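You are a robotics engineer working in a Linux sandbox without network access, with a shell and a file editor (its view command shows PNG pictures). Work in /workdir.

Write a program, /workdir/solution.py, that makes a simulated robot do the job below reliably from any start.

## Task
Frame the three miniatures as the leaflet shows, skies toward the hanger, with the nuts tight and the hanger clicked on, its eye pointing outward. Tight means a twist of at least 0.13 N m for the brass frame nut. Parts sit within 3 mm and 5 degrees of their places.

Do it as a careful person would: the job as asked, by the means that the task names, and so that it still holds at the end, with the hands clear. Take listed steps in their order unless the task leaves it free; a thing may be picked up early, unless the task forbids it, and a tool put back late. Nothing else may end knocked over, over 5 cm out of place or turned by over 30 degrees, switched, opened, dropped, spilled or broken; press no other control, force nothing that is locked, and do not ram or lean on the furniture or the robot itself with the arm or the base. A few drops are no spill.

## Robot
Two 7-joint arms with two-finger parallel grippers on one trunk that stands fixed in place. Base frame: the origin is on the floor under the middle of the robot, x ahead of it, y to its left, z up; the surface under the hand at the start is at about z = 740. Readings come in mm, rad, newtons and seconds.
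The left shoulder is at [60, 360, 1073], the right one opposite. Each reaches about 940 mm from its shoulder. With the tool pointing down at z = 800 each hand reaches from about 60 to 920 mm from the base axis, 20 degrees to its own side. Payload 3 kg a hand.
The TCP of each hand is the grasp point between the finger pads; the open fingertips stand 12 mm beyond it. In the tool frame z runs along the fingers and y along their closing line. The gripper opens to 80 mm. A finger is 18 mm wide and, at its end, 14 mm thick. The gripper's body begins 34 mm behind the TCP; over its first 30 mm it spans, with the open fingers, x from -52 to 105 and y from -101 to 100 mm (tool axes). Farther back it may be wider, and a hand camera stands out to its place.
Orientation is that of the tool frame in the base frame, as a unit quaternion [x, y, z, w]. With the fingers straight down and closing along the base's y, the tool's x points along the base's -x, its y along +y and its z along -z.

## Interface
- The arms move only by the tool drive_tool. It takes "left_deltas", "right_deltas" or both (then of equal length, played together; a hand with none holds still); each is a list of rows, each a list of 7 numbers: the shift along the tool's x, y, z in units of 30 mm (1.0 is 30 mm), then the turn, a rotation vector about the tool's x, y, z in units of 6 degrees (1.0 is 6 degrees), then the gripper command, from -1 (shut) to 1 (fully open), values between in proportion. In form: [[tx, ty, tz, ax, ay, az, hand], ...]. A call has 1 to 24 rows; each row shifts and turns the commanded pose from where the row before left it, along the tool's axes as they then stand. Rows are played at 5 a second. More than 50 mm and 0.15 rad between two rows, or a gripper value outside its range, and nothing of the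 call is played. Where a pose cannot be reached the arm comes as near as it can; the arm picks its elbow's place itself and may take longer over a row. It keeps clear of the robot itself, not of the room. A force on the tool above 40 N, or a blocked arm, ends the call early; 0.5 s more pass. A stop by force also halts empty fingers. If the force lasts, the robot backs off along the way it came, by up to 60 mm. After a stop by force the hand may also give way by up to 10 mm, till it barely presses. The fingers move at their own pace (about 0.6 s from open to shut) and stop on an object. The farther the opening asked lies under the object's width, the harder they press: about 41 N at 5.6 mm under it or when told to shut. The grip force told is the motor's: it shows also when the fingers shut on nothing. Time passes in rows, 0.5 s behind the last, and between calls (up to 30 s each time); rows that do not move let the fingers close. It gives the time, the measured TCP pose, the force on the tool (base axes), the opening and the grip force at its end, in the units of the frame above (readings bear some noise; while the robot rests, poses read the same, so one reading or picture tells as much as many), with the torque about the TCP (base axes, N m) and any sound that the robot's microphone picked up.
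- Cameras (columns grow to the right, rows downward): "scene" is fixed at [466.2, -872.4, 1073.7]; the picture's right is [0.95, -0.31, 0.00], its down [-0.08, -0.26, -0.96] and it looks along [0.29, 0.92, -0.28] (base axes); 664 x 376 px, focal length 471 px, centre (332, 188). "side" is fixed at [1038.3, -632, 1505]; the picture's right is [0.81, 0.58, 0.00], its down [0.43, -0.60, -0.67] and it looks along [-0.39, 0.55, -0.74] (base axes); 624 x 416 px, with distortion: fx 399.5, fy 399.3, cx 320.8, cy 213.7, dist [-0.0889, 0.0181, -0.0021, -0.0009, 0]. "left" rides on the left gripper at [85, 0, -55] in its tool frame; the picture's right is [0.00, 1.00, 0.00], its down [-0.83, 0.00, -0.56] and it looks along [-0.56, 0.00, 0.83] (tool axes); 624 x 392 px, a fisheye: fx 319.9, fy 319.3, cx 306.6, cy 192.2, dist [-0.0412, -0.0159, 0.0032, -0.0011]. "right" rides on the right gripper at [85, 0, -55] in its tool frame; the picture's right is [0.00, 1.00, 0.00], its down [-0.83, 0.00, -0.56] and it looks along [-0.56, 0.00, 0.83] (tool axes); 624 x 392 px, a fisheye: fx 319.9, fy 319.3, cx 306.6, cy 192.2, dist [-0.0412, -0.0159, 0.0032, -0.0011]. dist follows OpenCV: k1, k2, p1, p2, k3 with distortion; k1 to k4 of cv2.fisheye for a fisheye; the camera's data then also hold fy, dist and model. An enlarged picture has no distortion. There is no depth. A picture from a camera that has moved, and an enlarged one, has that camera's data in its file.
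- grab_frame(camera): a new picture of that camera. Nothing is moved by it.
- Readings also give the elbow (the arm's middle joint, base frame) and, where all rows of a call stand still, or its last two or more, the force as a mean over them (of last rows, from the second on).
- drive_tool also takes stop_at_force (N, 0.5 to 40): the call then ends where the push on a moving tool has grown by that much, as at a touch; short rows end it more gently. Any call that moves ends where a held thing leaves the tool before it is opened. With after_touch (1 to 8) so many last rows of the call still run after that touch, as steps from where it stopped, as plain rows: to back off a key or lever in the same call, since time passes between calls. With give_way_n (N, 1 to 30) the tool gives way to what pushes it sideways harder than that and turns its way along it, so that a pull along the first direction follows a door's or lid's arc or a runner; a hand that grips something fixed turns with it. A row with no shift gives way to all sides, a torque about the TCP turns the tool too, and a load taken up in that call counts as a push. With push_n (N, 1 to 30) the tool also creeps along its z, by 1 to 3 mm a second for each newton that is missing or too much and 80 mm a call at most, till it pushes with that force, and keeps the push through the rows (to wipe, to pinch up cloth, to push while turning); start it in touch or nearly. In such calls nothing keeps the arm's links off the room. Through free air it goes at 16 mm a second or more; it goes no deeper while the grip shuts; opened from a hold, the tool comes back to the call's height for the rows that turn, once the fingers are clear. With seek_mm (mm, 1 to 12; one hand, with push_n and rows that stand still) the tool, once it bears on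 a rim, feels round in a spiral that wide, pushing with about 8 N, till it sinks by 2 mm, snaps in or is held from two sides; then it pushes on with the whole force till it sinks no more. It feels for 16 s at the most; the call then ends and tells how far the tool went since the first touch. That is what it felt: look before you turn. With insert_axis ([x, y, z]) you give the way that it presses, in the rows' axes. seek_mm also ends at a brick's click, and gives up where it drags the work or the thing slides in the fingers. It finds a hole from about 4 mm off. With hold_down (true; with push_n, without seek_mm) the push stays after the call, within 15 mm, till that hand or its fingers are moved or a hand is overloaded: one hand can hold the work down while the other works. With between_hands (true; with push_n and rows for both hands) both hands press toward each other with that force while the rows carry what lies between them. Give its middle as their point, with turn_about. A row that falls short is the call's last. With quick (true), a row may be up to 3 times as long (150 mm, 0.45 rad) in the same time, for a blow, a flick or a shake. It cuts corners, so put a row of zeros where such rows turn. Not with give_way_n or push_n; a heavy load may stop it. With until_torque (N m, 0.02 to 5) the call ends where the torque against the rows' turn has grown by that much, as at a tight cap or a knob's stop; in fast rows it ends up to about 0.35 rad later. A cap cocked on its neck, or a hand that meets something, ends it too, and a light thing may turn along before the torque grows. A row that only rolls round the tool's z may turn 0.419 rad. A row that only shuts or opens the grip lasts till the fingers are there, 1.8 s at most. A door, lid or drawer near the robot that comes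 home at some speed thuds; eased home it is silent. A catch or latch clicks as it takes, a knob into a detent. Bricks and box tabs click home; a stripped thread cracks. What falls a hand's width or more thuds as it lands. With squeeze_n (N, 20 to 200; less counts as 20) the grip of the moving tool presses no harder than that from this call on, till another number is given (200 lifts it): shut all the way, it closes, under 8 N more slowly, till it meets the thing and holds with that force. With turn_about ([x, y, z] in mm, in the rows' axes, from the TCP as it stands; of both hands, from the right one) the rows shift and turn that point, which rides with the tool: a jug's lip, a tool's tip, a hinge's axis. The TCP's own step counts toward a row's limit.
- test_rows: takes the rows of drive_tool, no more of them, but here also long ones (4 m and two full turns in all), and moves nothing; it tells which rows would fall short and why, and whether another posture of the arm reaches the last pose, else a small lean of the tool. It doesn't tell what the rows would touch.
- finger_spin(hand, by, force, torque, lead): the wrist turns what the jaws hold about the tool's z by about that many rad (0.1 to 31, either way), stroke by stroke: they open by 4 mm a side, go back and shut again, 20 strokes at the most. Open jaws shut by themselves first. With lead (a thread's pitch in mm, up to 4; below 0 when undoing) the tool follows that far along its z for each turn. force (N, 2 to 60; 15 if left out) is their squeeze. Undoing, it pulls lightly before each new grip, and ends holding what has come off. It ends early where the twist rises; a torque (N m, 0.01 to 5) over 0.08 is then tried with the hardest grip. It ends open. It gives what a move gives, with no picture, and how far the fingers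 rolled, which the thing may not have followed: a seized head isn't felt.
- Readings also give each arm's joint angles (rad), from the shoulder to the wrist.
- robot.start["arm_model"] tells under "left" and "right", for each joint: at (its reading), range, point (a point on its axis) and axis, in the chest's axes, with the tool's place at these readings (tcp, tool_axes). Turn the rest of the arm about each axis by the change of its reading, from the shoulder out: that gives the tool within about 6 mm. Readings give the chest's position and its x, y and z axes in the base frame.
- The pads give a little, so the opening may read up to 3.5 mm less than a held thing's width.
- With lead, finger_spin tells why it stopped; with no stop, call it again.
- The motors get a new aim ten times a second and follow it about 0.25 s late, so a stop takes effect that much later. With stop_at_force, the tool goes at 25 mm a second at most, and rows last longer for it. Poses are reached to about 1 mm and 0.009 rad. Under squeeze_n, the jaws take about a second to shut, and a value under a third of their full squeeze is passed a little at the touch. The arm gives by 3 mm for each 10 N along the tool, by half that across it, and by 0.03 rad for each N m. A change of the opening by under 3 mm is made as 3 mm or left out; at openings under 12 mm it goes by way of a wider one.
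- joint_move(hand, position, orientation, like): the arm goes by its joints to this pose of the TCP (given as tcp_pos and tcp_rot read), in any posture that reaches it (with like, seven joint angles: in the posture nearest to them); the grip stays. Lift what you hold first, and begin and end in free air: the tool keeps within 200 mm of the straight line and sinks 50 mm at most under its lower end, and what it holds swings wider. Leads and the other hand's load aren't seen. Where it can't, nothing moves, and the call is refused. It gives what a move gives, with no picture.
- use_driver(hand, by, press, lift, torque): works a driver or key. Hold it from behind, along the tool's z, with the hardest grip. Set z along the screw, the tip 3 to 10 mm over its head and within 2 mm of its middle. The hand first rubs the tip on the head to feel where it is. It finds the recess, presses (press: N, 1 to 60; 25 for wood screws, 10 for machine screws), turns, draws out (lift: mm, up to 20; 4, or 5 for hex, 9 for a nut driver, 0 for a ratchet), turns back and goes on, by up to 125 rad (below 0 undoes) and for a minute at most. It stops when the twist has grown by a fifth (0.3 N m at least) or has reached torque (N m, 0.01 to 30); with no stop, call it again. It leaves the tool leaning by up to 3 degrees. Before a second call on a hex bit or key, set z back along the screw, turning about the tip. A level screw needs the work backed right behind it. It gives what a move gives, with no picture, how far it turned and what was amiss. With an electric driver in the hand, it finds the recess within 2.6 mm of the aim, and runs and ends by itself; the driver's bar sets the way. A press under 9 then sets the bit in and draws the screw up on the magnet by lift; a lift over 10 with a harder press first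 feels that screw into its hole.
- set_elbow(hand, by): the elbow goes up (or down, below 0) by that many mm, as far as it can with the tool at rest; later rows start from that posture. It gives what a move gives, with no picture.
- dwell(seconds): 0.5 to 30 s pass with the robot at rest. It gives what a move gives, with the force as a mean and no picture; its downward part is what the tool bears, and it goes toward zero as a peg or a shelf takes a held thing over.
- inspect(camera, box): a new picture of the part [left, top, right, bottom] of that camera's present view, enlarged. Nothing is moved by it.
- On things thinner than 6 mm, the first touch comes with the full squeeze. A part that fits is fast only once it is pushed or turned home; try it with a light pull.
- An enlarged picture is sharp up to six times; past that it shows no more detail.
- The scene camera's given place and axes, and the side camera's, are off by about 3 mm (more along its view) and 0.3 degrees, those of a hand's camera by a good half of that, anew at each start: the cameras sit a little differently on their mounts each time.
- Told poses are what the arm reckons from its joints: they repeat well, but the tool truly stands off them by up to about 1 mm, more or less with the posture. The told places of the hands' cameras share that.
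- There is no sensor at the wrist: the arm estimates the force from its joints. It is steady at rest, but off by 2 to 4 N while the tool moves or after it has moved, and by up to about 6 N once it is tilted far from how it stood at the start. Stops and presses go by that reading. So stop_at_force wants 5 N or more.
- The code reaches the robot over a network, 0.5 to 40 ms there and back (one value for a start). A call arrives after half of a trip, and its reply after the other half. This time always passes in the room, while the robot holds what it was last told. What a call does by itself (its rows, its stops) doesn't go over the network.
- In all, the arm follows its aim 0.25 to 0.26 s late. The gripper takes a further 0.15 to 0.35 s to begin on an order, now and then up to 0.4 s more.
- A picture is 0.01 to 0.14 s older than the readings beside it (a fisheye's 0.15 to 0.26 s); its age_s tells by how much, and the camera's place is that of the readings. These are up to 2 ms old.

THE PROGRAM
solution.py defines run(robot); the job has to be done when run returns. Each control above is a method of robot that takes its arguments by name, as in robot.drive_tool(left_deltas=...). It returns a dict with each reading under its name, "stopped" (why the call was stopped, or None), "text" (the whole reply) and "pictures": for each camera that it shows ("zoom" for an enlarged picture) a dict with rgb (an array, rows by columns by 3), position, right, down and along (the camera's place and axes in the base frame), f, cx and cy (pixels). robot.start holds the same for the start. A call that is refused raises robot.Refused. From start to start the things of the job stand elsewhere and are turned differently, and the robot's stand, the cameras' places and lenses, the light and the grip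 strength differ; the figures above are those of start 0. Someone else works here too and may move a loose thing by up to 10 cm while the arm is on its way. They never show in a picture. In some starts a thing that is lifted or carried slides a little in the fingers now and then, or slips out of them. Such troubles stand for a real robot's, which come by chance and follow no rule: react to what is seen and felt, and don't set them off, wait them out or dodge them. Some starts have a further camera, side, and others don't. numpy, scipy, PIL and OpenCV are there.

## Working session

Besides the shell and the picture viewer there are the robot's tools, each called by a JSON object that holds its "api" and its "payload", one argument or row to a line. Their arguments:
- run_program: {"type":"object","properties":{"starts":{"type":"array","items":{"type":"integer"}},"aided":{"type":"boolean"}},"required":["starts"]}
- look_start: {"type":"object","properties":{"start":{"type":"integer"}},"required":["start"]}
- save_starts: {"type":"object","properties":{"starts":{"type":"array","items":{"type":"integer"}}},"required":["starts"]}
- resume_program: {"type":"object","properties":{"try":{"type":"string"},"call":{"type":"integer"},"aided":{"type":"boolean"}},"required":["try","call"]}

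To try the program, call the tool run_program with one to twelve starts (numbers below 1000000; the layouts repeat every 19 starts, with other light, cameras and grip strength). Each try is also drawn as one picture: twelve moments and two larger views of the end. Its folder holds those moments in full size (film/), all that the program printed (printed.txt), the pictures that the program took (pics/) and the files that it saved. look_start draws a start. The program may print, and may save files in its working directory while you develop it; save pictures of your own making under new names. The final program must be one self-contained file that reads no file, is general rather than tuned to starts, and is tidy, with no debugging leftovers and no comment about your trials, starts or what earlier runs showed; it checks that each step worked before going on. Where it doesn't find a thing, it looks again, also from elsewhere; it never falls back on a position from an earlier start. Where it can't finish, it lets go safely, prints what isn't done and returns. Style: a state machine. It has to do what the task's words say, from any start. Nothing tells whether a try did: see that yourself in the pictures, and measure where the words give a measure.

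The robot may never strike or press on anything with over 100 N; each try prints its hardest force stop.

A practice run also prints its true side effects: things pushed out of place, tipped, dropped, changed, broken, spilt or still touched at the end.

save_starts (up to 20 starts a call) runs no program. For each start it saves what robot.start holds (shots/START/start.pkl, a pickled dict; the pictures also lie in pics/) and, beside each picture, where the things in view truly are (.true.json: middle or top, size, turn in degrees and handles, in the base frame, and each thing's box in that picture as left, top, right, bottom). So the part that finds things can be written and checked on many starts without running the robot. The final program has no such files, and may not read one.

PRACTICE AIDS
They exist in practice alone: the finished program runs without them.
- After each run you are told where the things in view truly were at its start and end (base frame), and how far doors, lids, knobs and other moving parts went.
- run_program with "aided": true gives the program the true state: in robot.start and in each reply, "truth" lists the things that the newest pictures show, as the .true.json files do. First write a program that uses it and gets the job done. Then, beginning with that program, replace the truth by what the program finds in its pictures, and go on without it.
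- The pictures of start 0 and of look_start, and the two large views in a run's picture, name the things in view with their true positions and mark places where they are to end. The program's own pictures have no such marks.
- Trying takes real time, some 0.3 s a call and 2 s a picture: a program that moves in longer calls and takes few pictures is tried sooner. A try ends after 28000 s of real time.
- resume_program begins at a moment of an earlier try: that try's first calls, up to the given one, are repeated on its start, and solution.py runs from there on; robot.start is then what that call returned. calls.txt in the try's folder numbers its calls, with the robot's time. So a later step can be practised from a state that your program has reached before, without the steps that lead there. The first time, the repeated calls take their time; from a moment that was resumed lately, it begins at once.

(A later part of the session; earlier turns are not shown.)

View /workdir/dev/ends026.png

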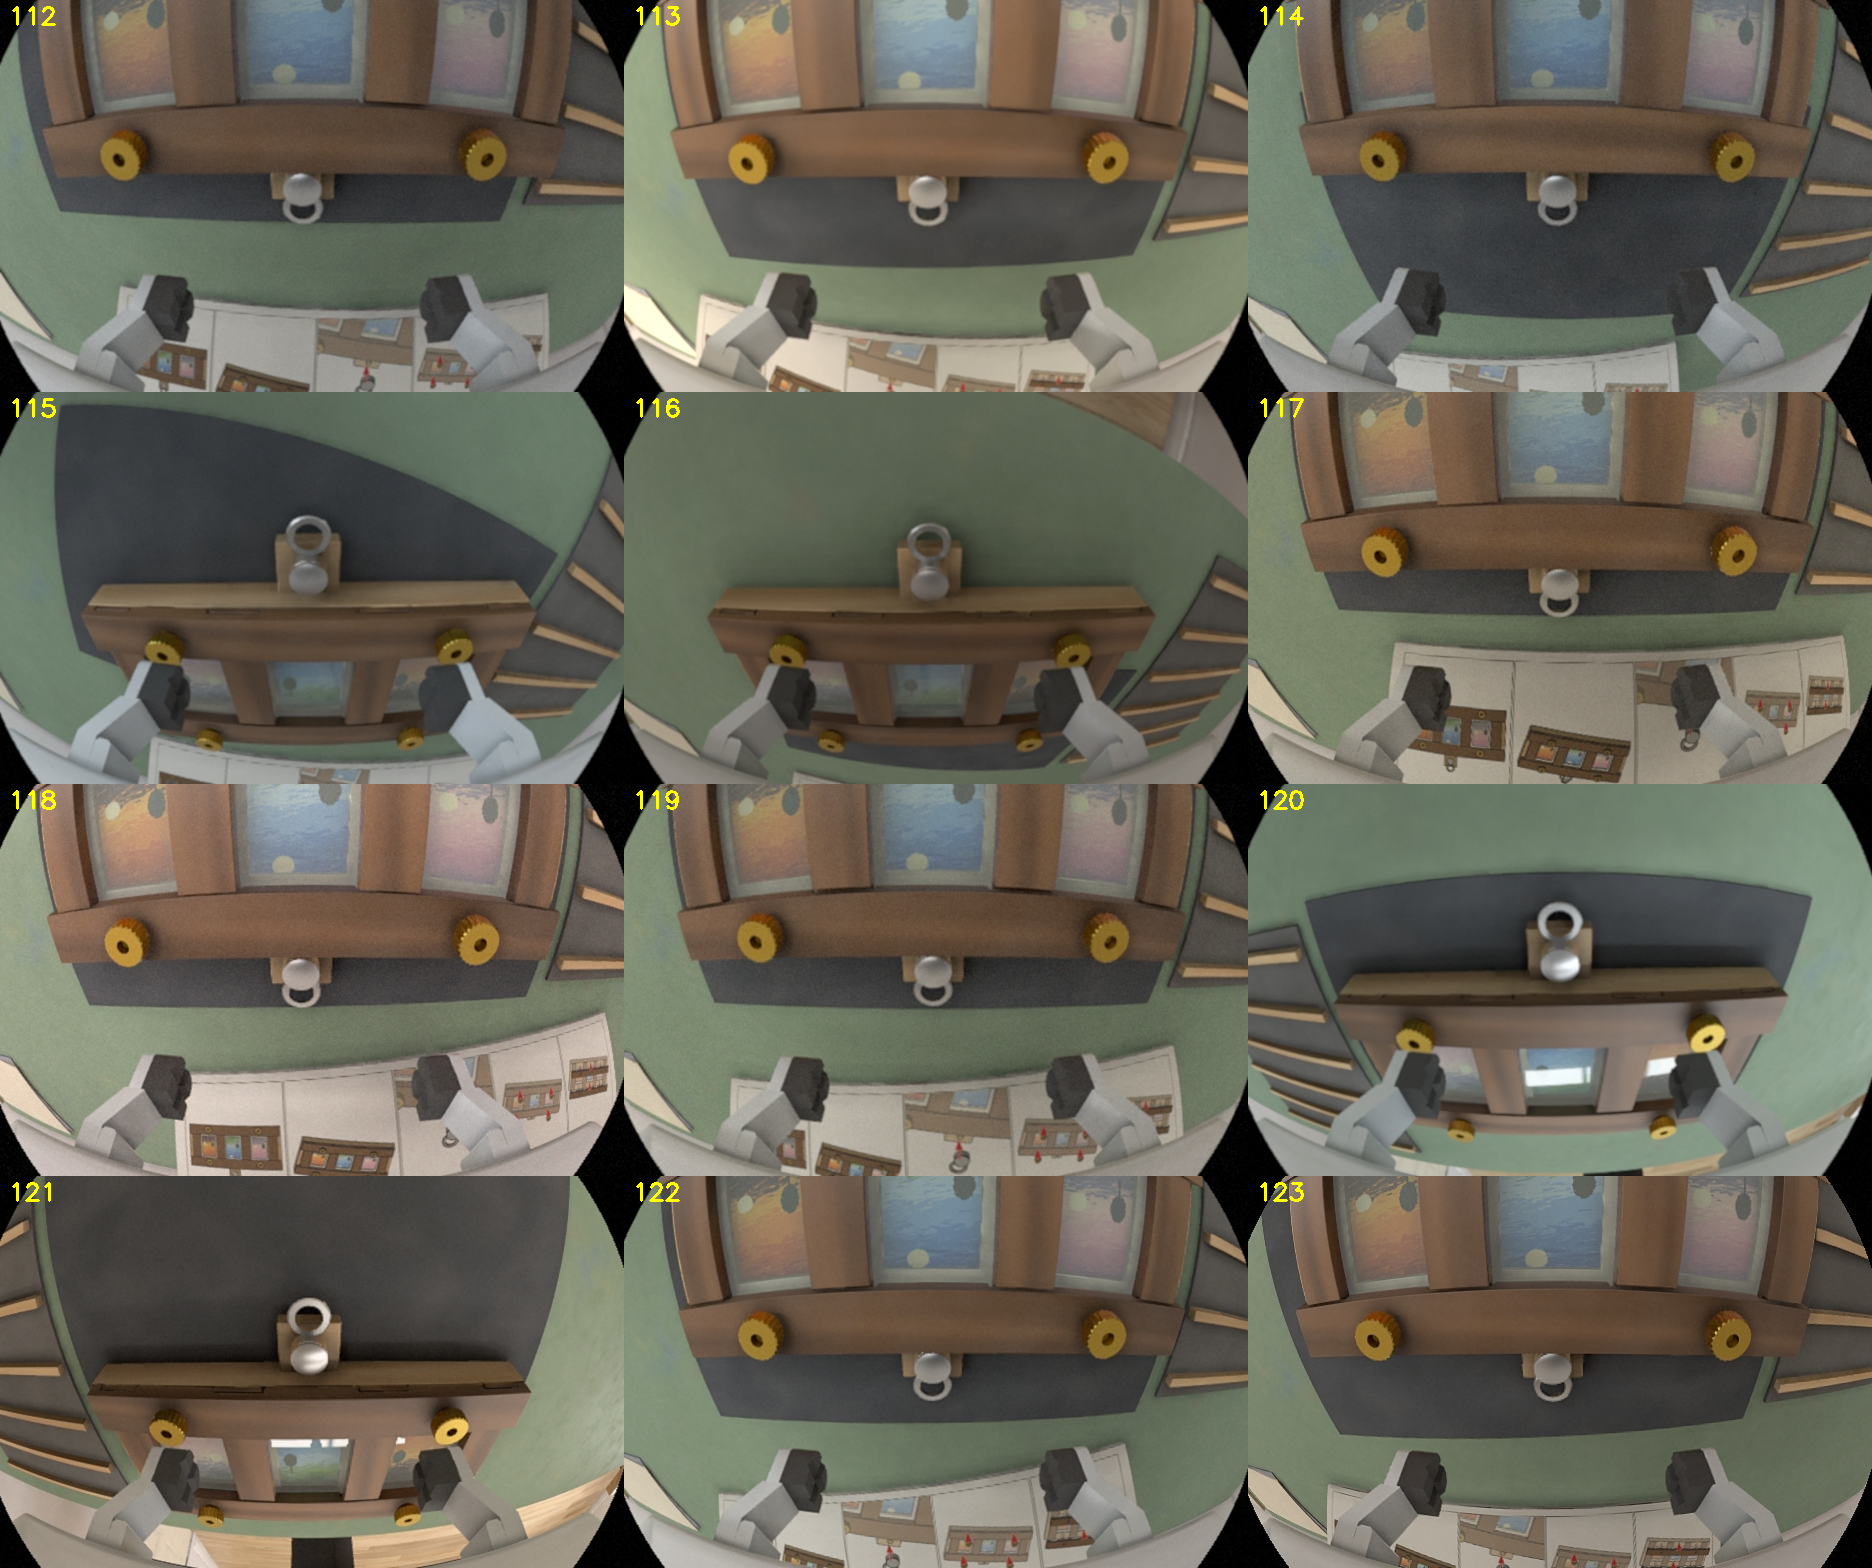

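View /workdir/runs/026_start114/film.png

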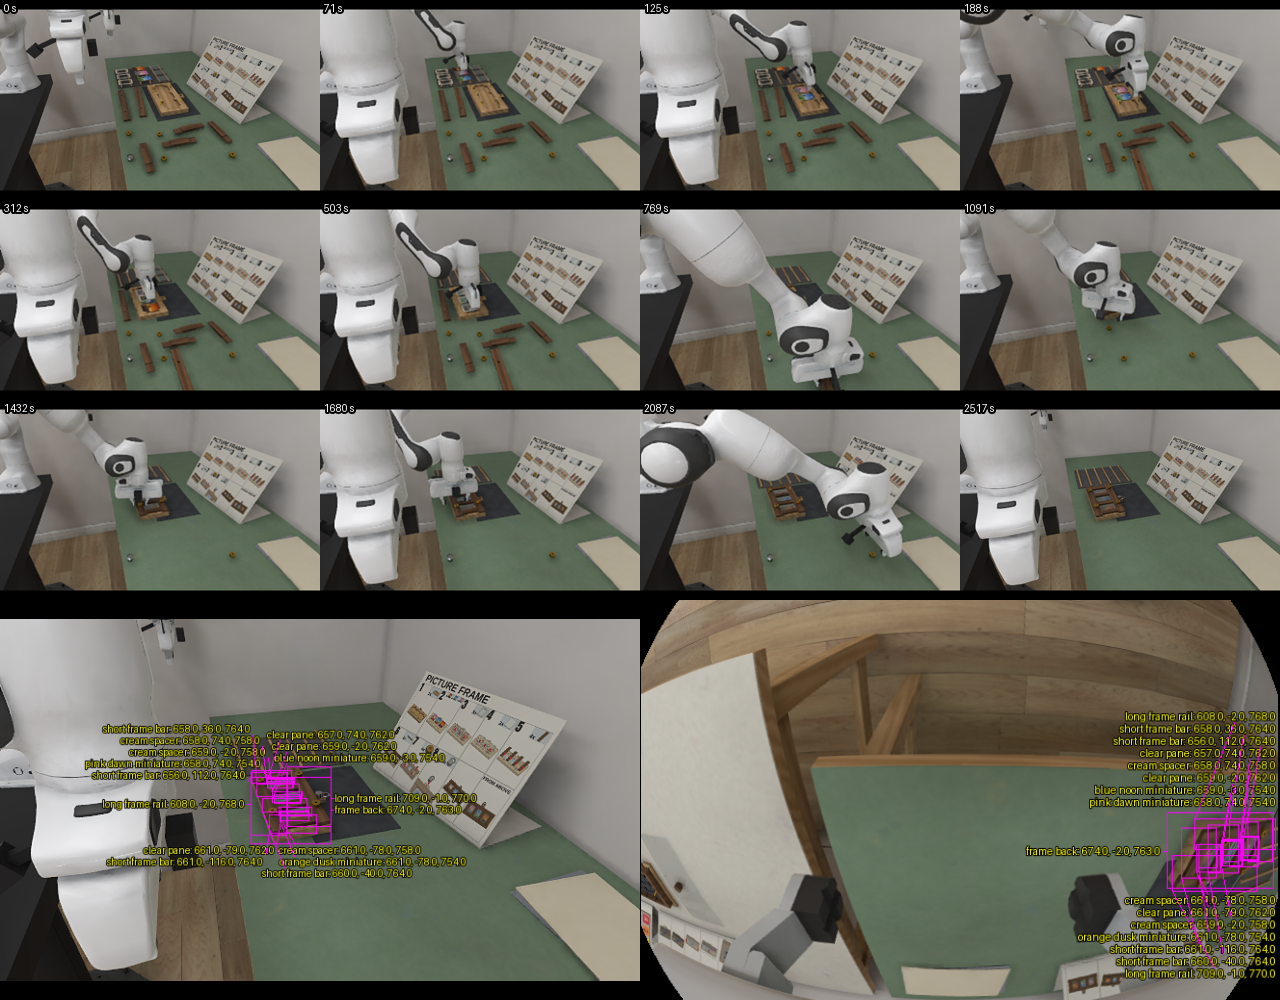

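```bash
cd /workdir && python3 - <<'EOF'
import cv2,glob,numpy as np,json
END={112:(669.5,24,1),113:(680,50,0),114:(659,-2,1),115:(623,177.5,198),116:(692,121.5,191),117:(720,149,0),118:(569.5,200,-1),119:(666.5,101,0),120:(719,150,1),121:(680,47,1),122:(649,206.5,-1),123:(687,80,-4)}
ims=[]
for s in END:
    im=cv2.imread(sorted(glob.glob(f'runs/026_start{s}/film/*.png'))[-1]); h,w=im.shape[:2]
    c=cv2.resize(im[int(.3*h):int(.72*h),int(.32*w):int(.68*w)],(480,315),interpolation=cv2.INTER_CUBIC)
    c=np.uint8(255*(c/255.)**0.7); cv2.putText(c,str(s),(8,24),0,.8,(0,255,255),2); ims.append(c)
cv2.imwrite('dev/ends026b.png',np.vstack([np.hstack(ims[i:i+3]) for i in range(0,12,3)]))
P=sorted(glob.glob('runs/026_start114/pics/*.png'),key=lambda p:int(p.split('/')[-1].split('_')[0]))
Z=[p for p in P if 'zoom' in p][-8:]; ims=[]
for p in Z:
    c=cv2.resize(cv2.imread(p),(330,330)); cv2.putText(c,p.split('/')[-1][:4],(8,24),0,.8,(0,255,255),2); ims.append(c)
cv2.imwrite('dev/h114.png',np.vstack([np.hstack(ims[i:i+4]) for i in (0,4)]))
EOF
grep -v -E '^[0-9]+ [0-9.]+ s [a-z_]+$' runs/026_start118/calls.txt | head; cmp solution.py runs/026_start118/solution.py && echo same
```

```text
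same
```

View /workdir/dev/ends026b.png

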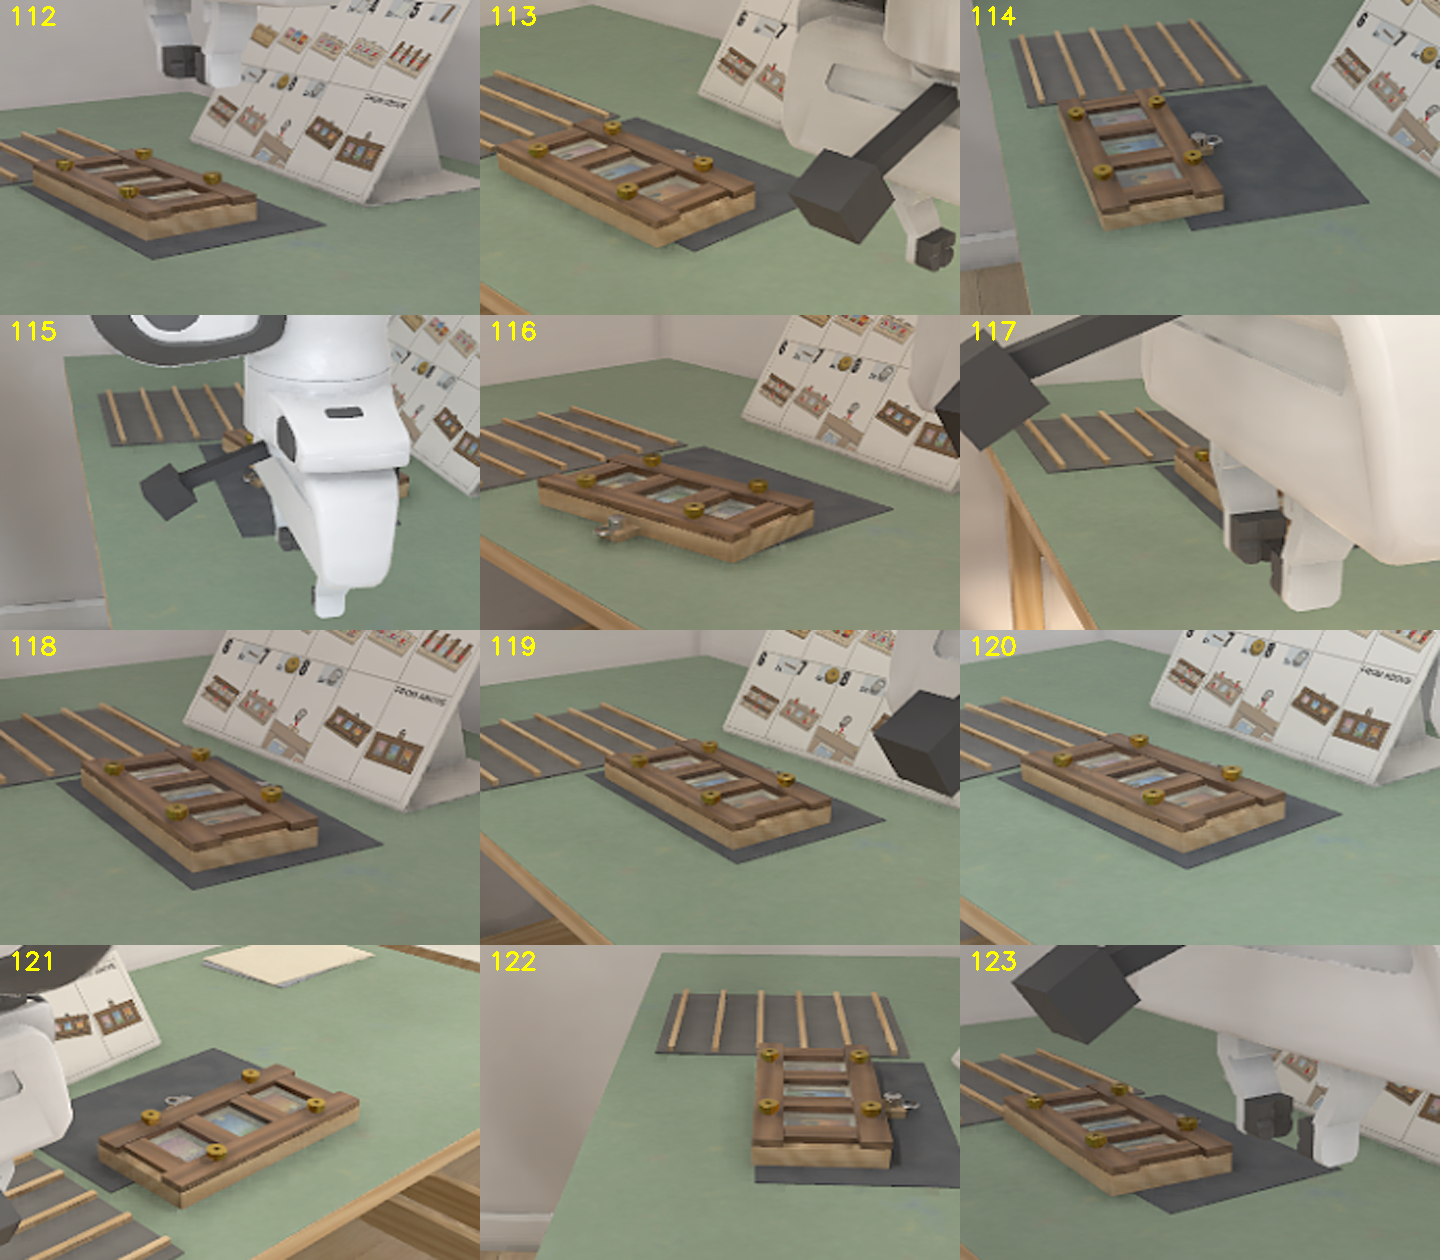

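View /workdir/dev/h114.png

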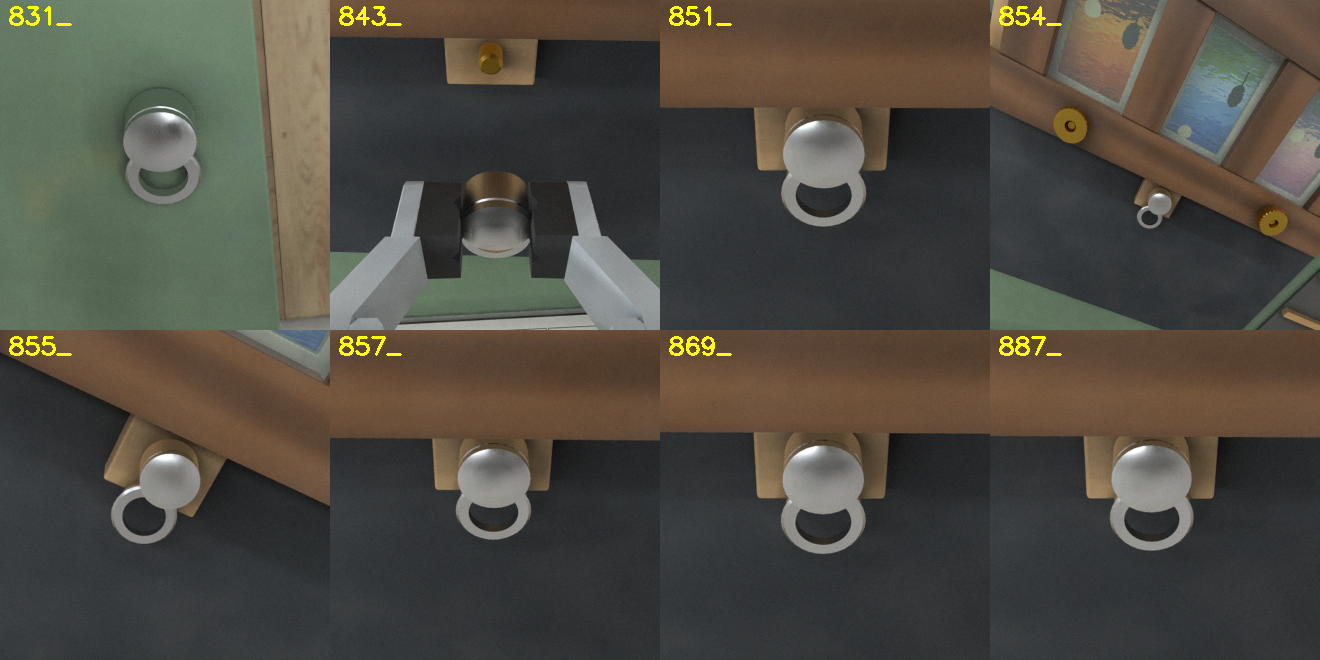

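```bash
cd /workdir && python3 - <<'EOF'
import cv2,glob,numpy as np
P=sorted(glob.glob('runs/026_start117/pics/*.png'),key=lambda p:int(p.split('/')[-1].split('_')[0]))
F=[p for p in P if 'zoom' not in p][-14:-2]; ims=[]
for p in F:
    c=cv2.resize(cv2.imread(p),(468,294)); cv2.putText(c,p.split('/')[-1][:-4],(8,24),0,.7,(0,255,255),2); ims.append(c)
cv2.imwrite('dev/n117.png',np.vstack([np.hstack(ims[i:i+3]) for i in range(0,12,3)]))
EOF
grep -c "slipped out" runs/026_*/printed.txt | tr '\n' ' '; grep -l "Not done\|Could not" runs/026_*/printed.txt; cmp solution.py dev/solution_026.py && echo final-build; grep -n "open(\|pickle\|import os\|truth" solution.py; grep -n '#' solution.py | grep -i "start [0-9]\|trial\|run [0-9]\|earlier"
```

```text
runs/026_start112/printed.txt:0 runs/026_start113/printed.txt:0 runs/026_start114/printed.txt:0 runs/026_start115/printed.txt:2 runs/026_start116/printed.txt:1 runs/026_start117/printed.txt:4 runs/026_start118/printed.txt:0 runs/026_start119/printed.txt:0 runs/026_start120/printed.txt:0 runs/026_start121/printed.txt:0 runs/026_start122/printed.txt:2 runs/026_start123/printed.txt:1 final-build
```

View /workdir/dev/n117.png

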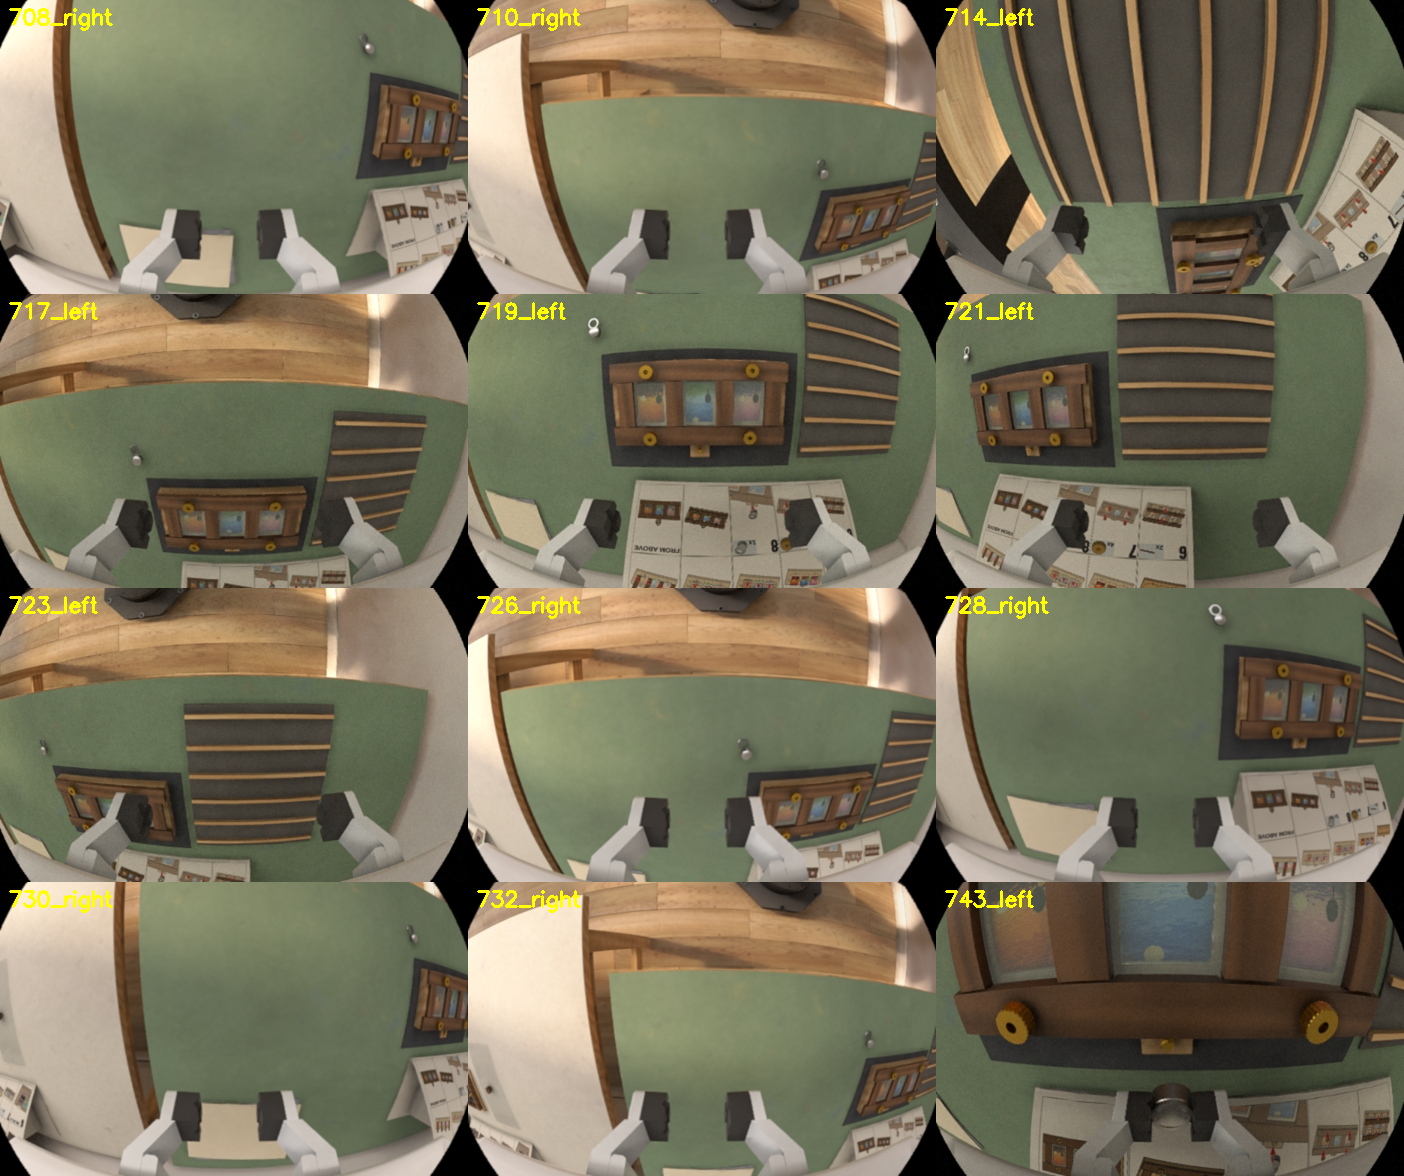

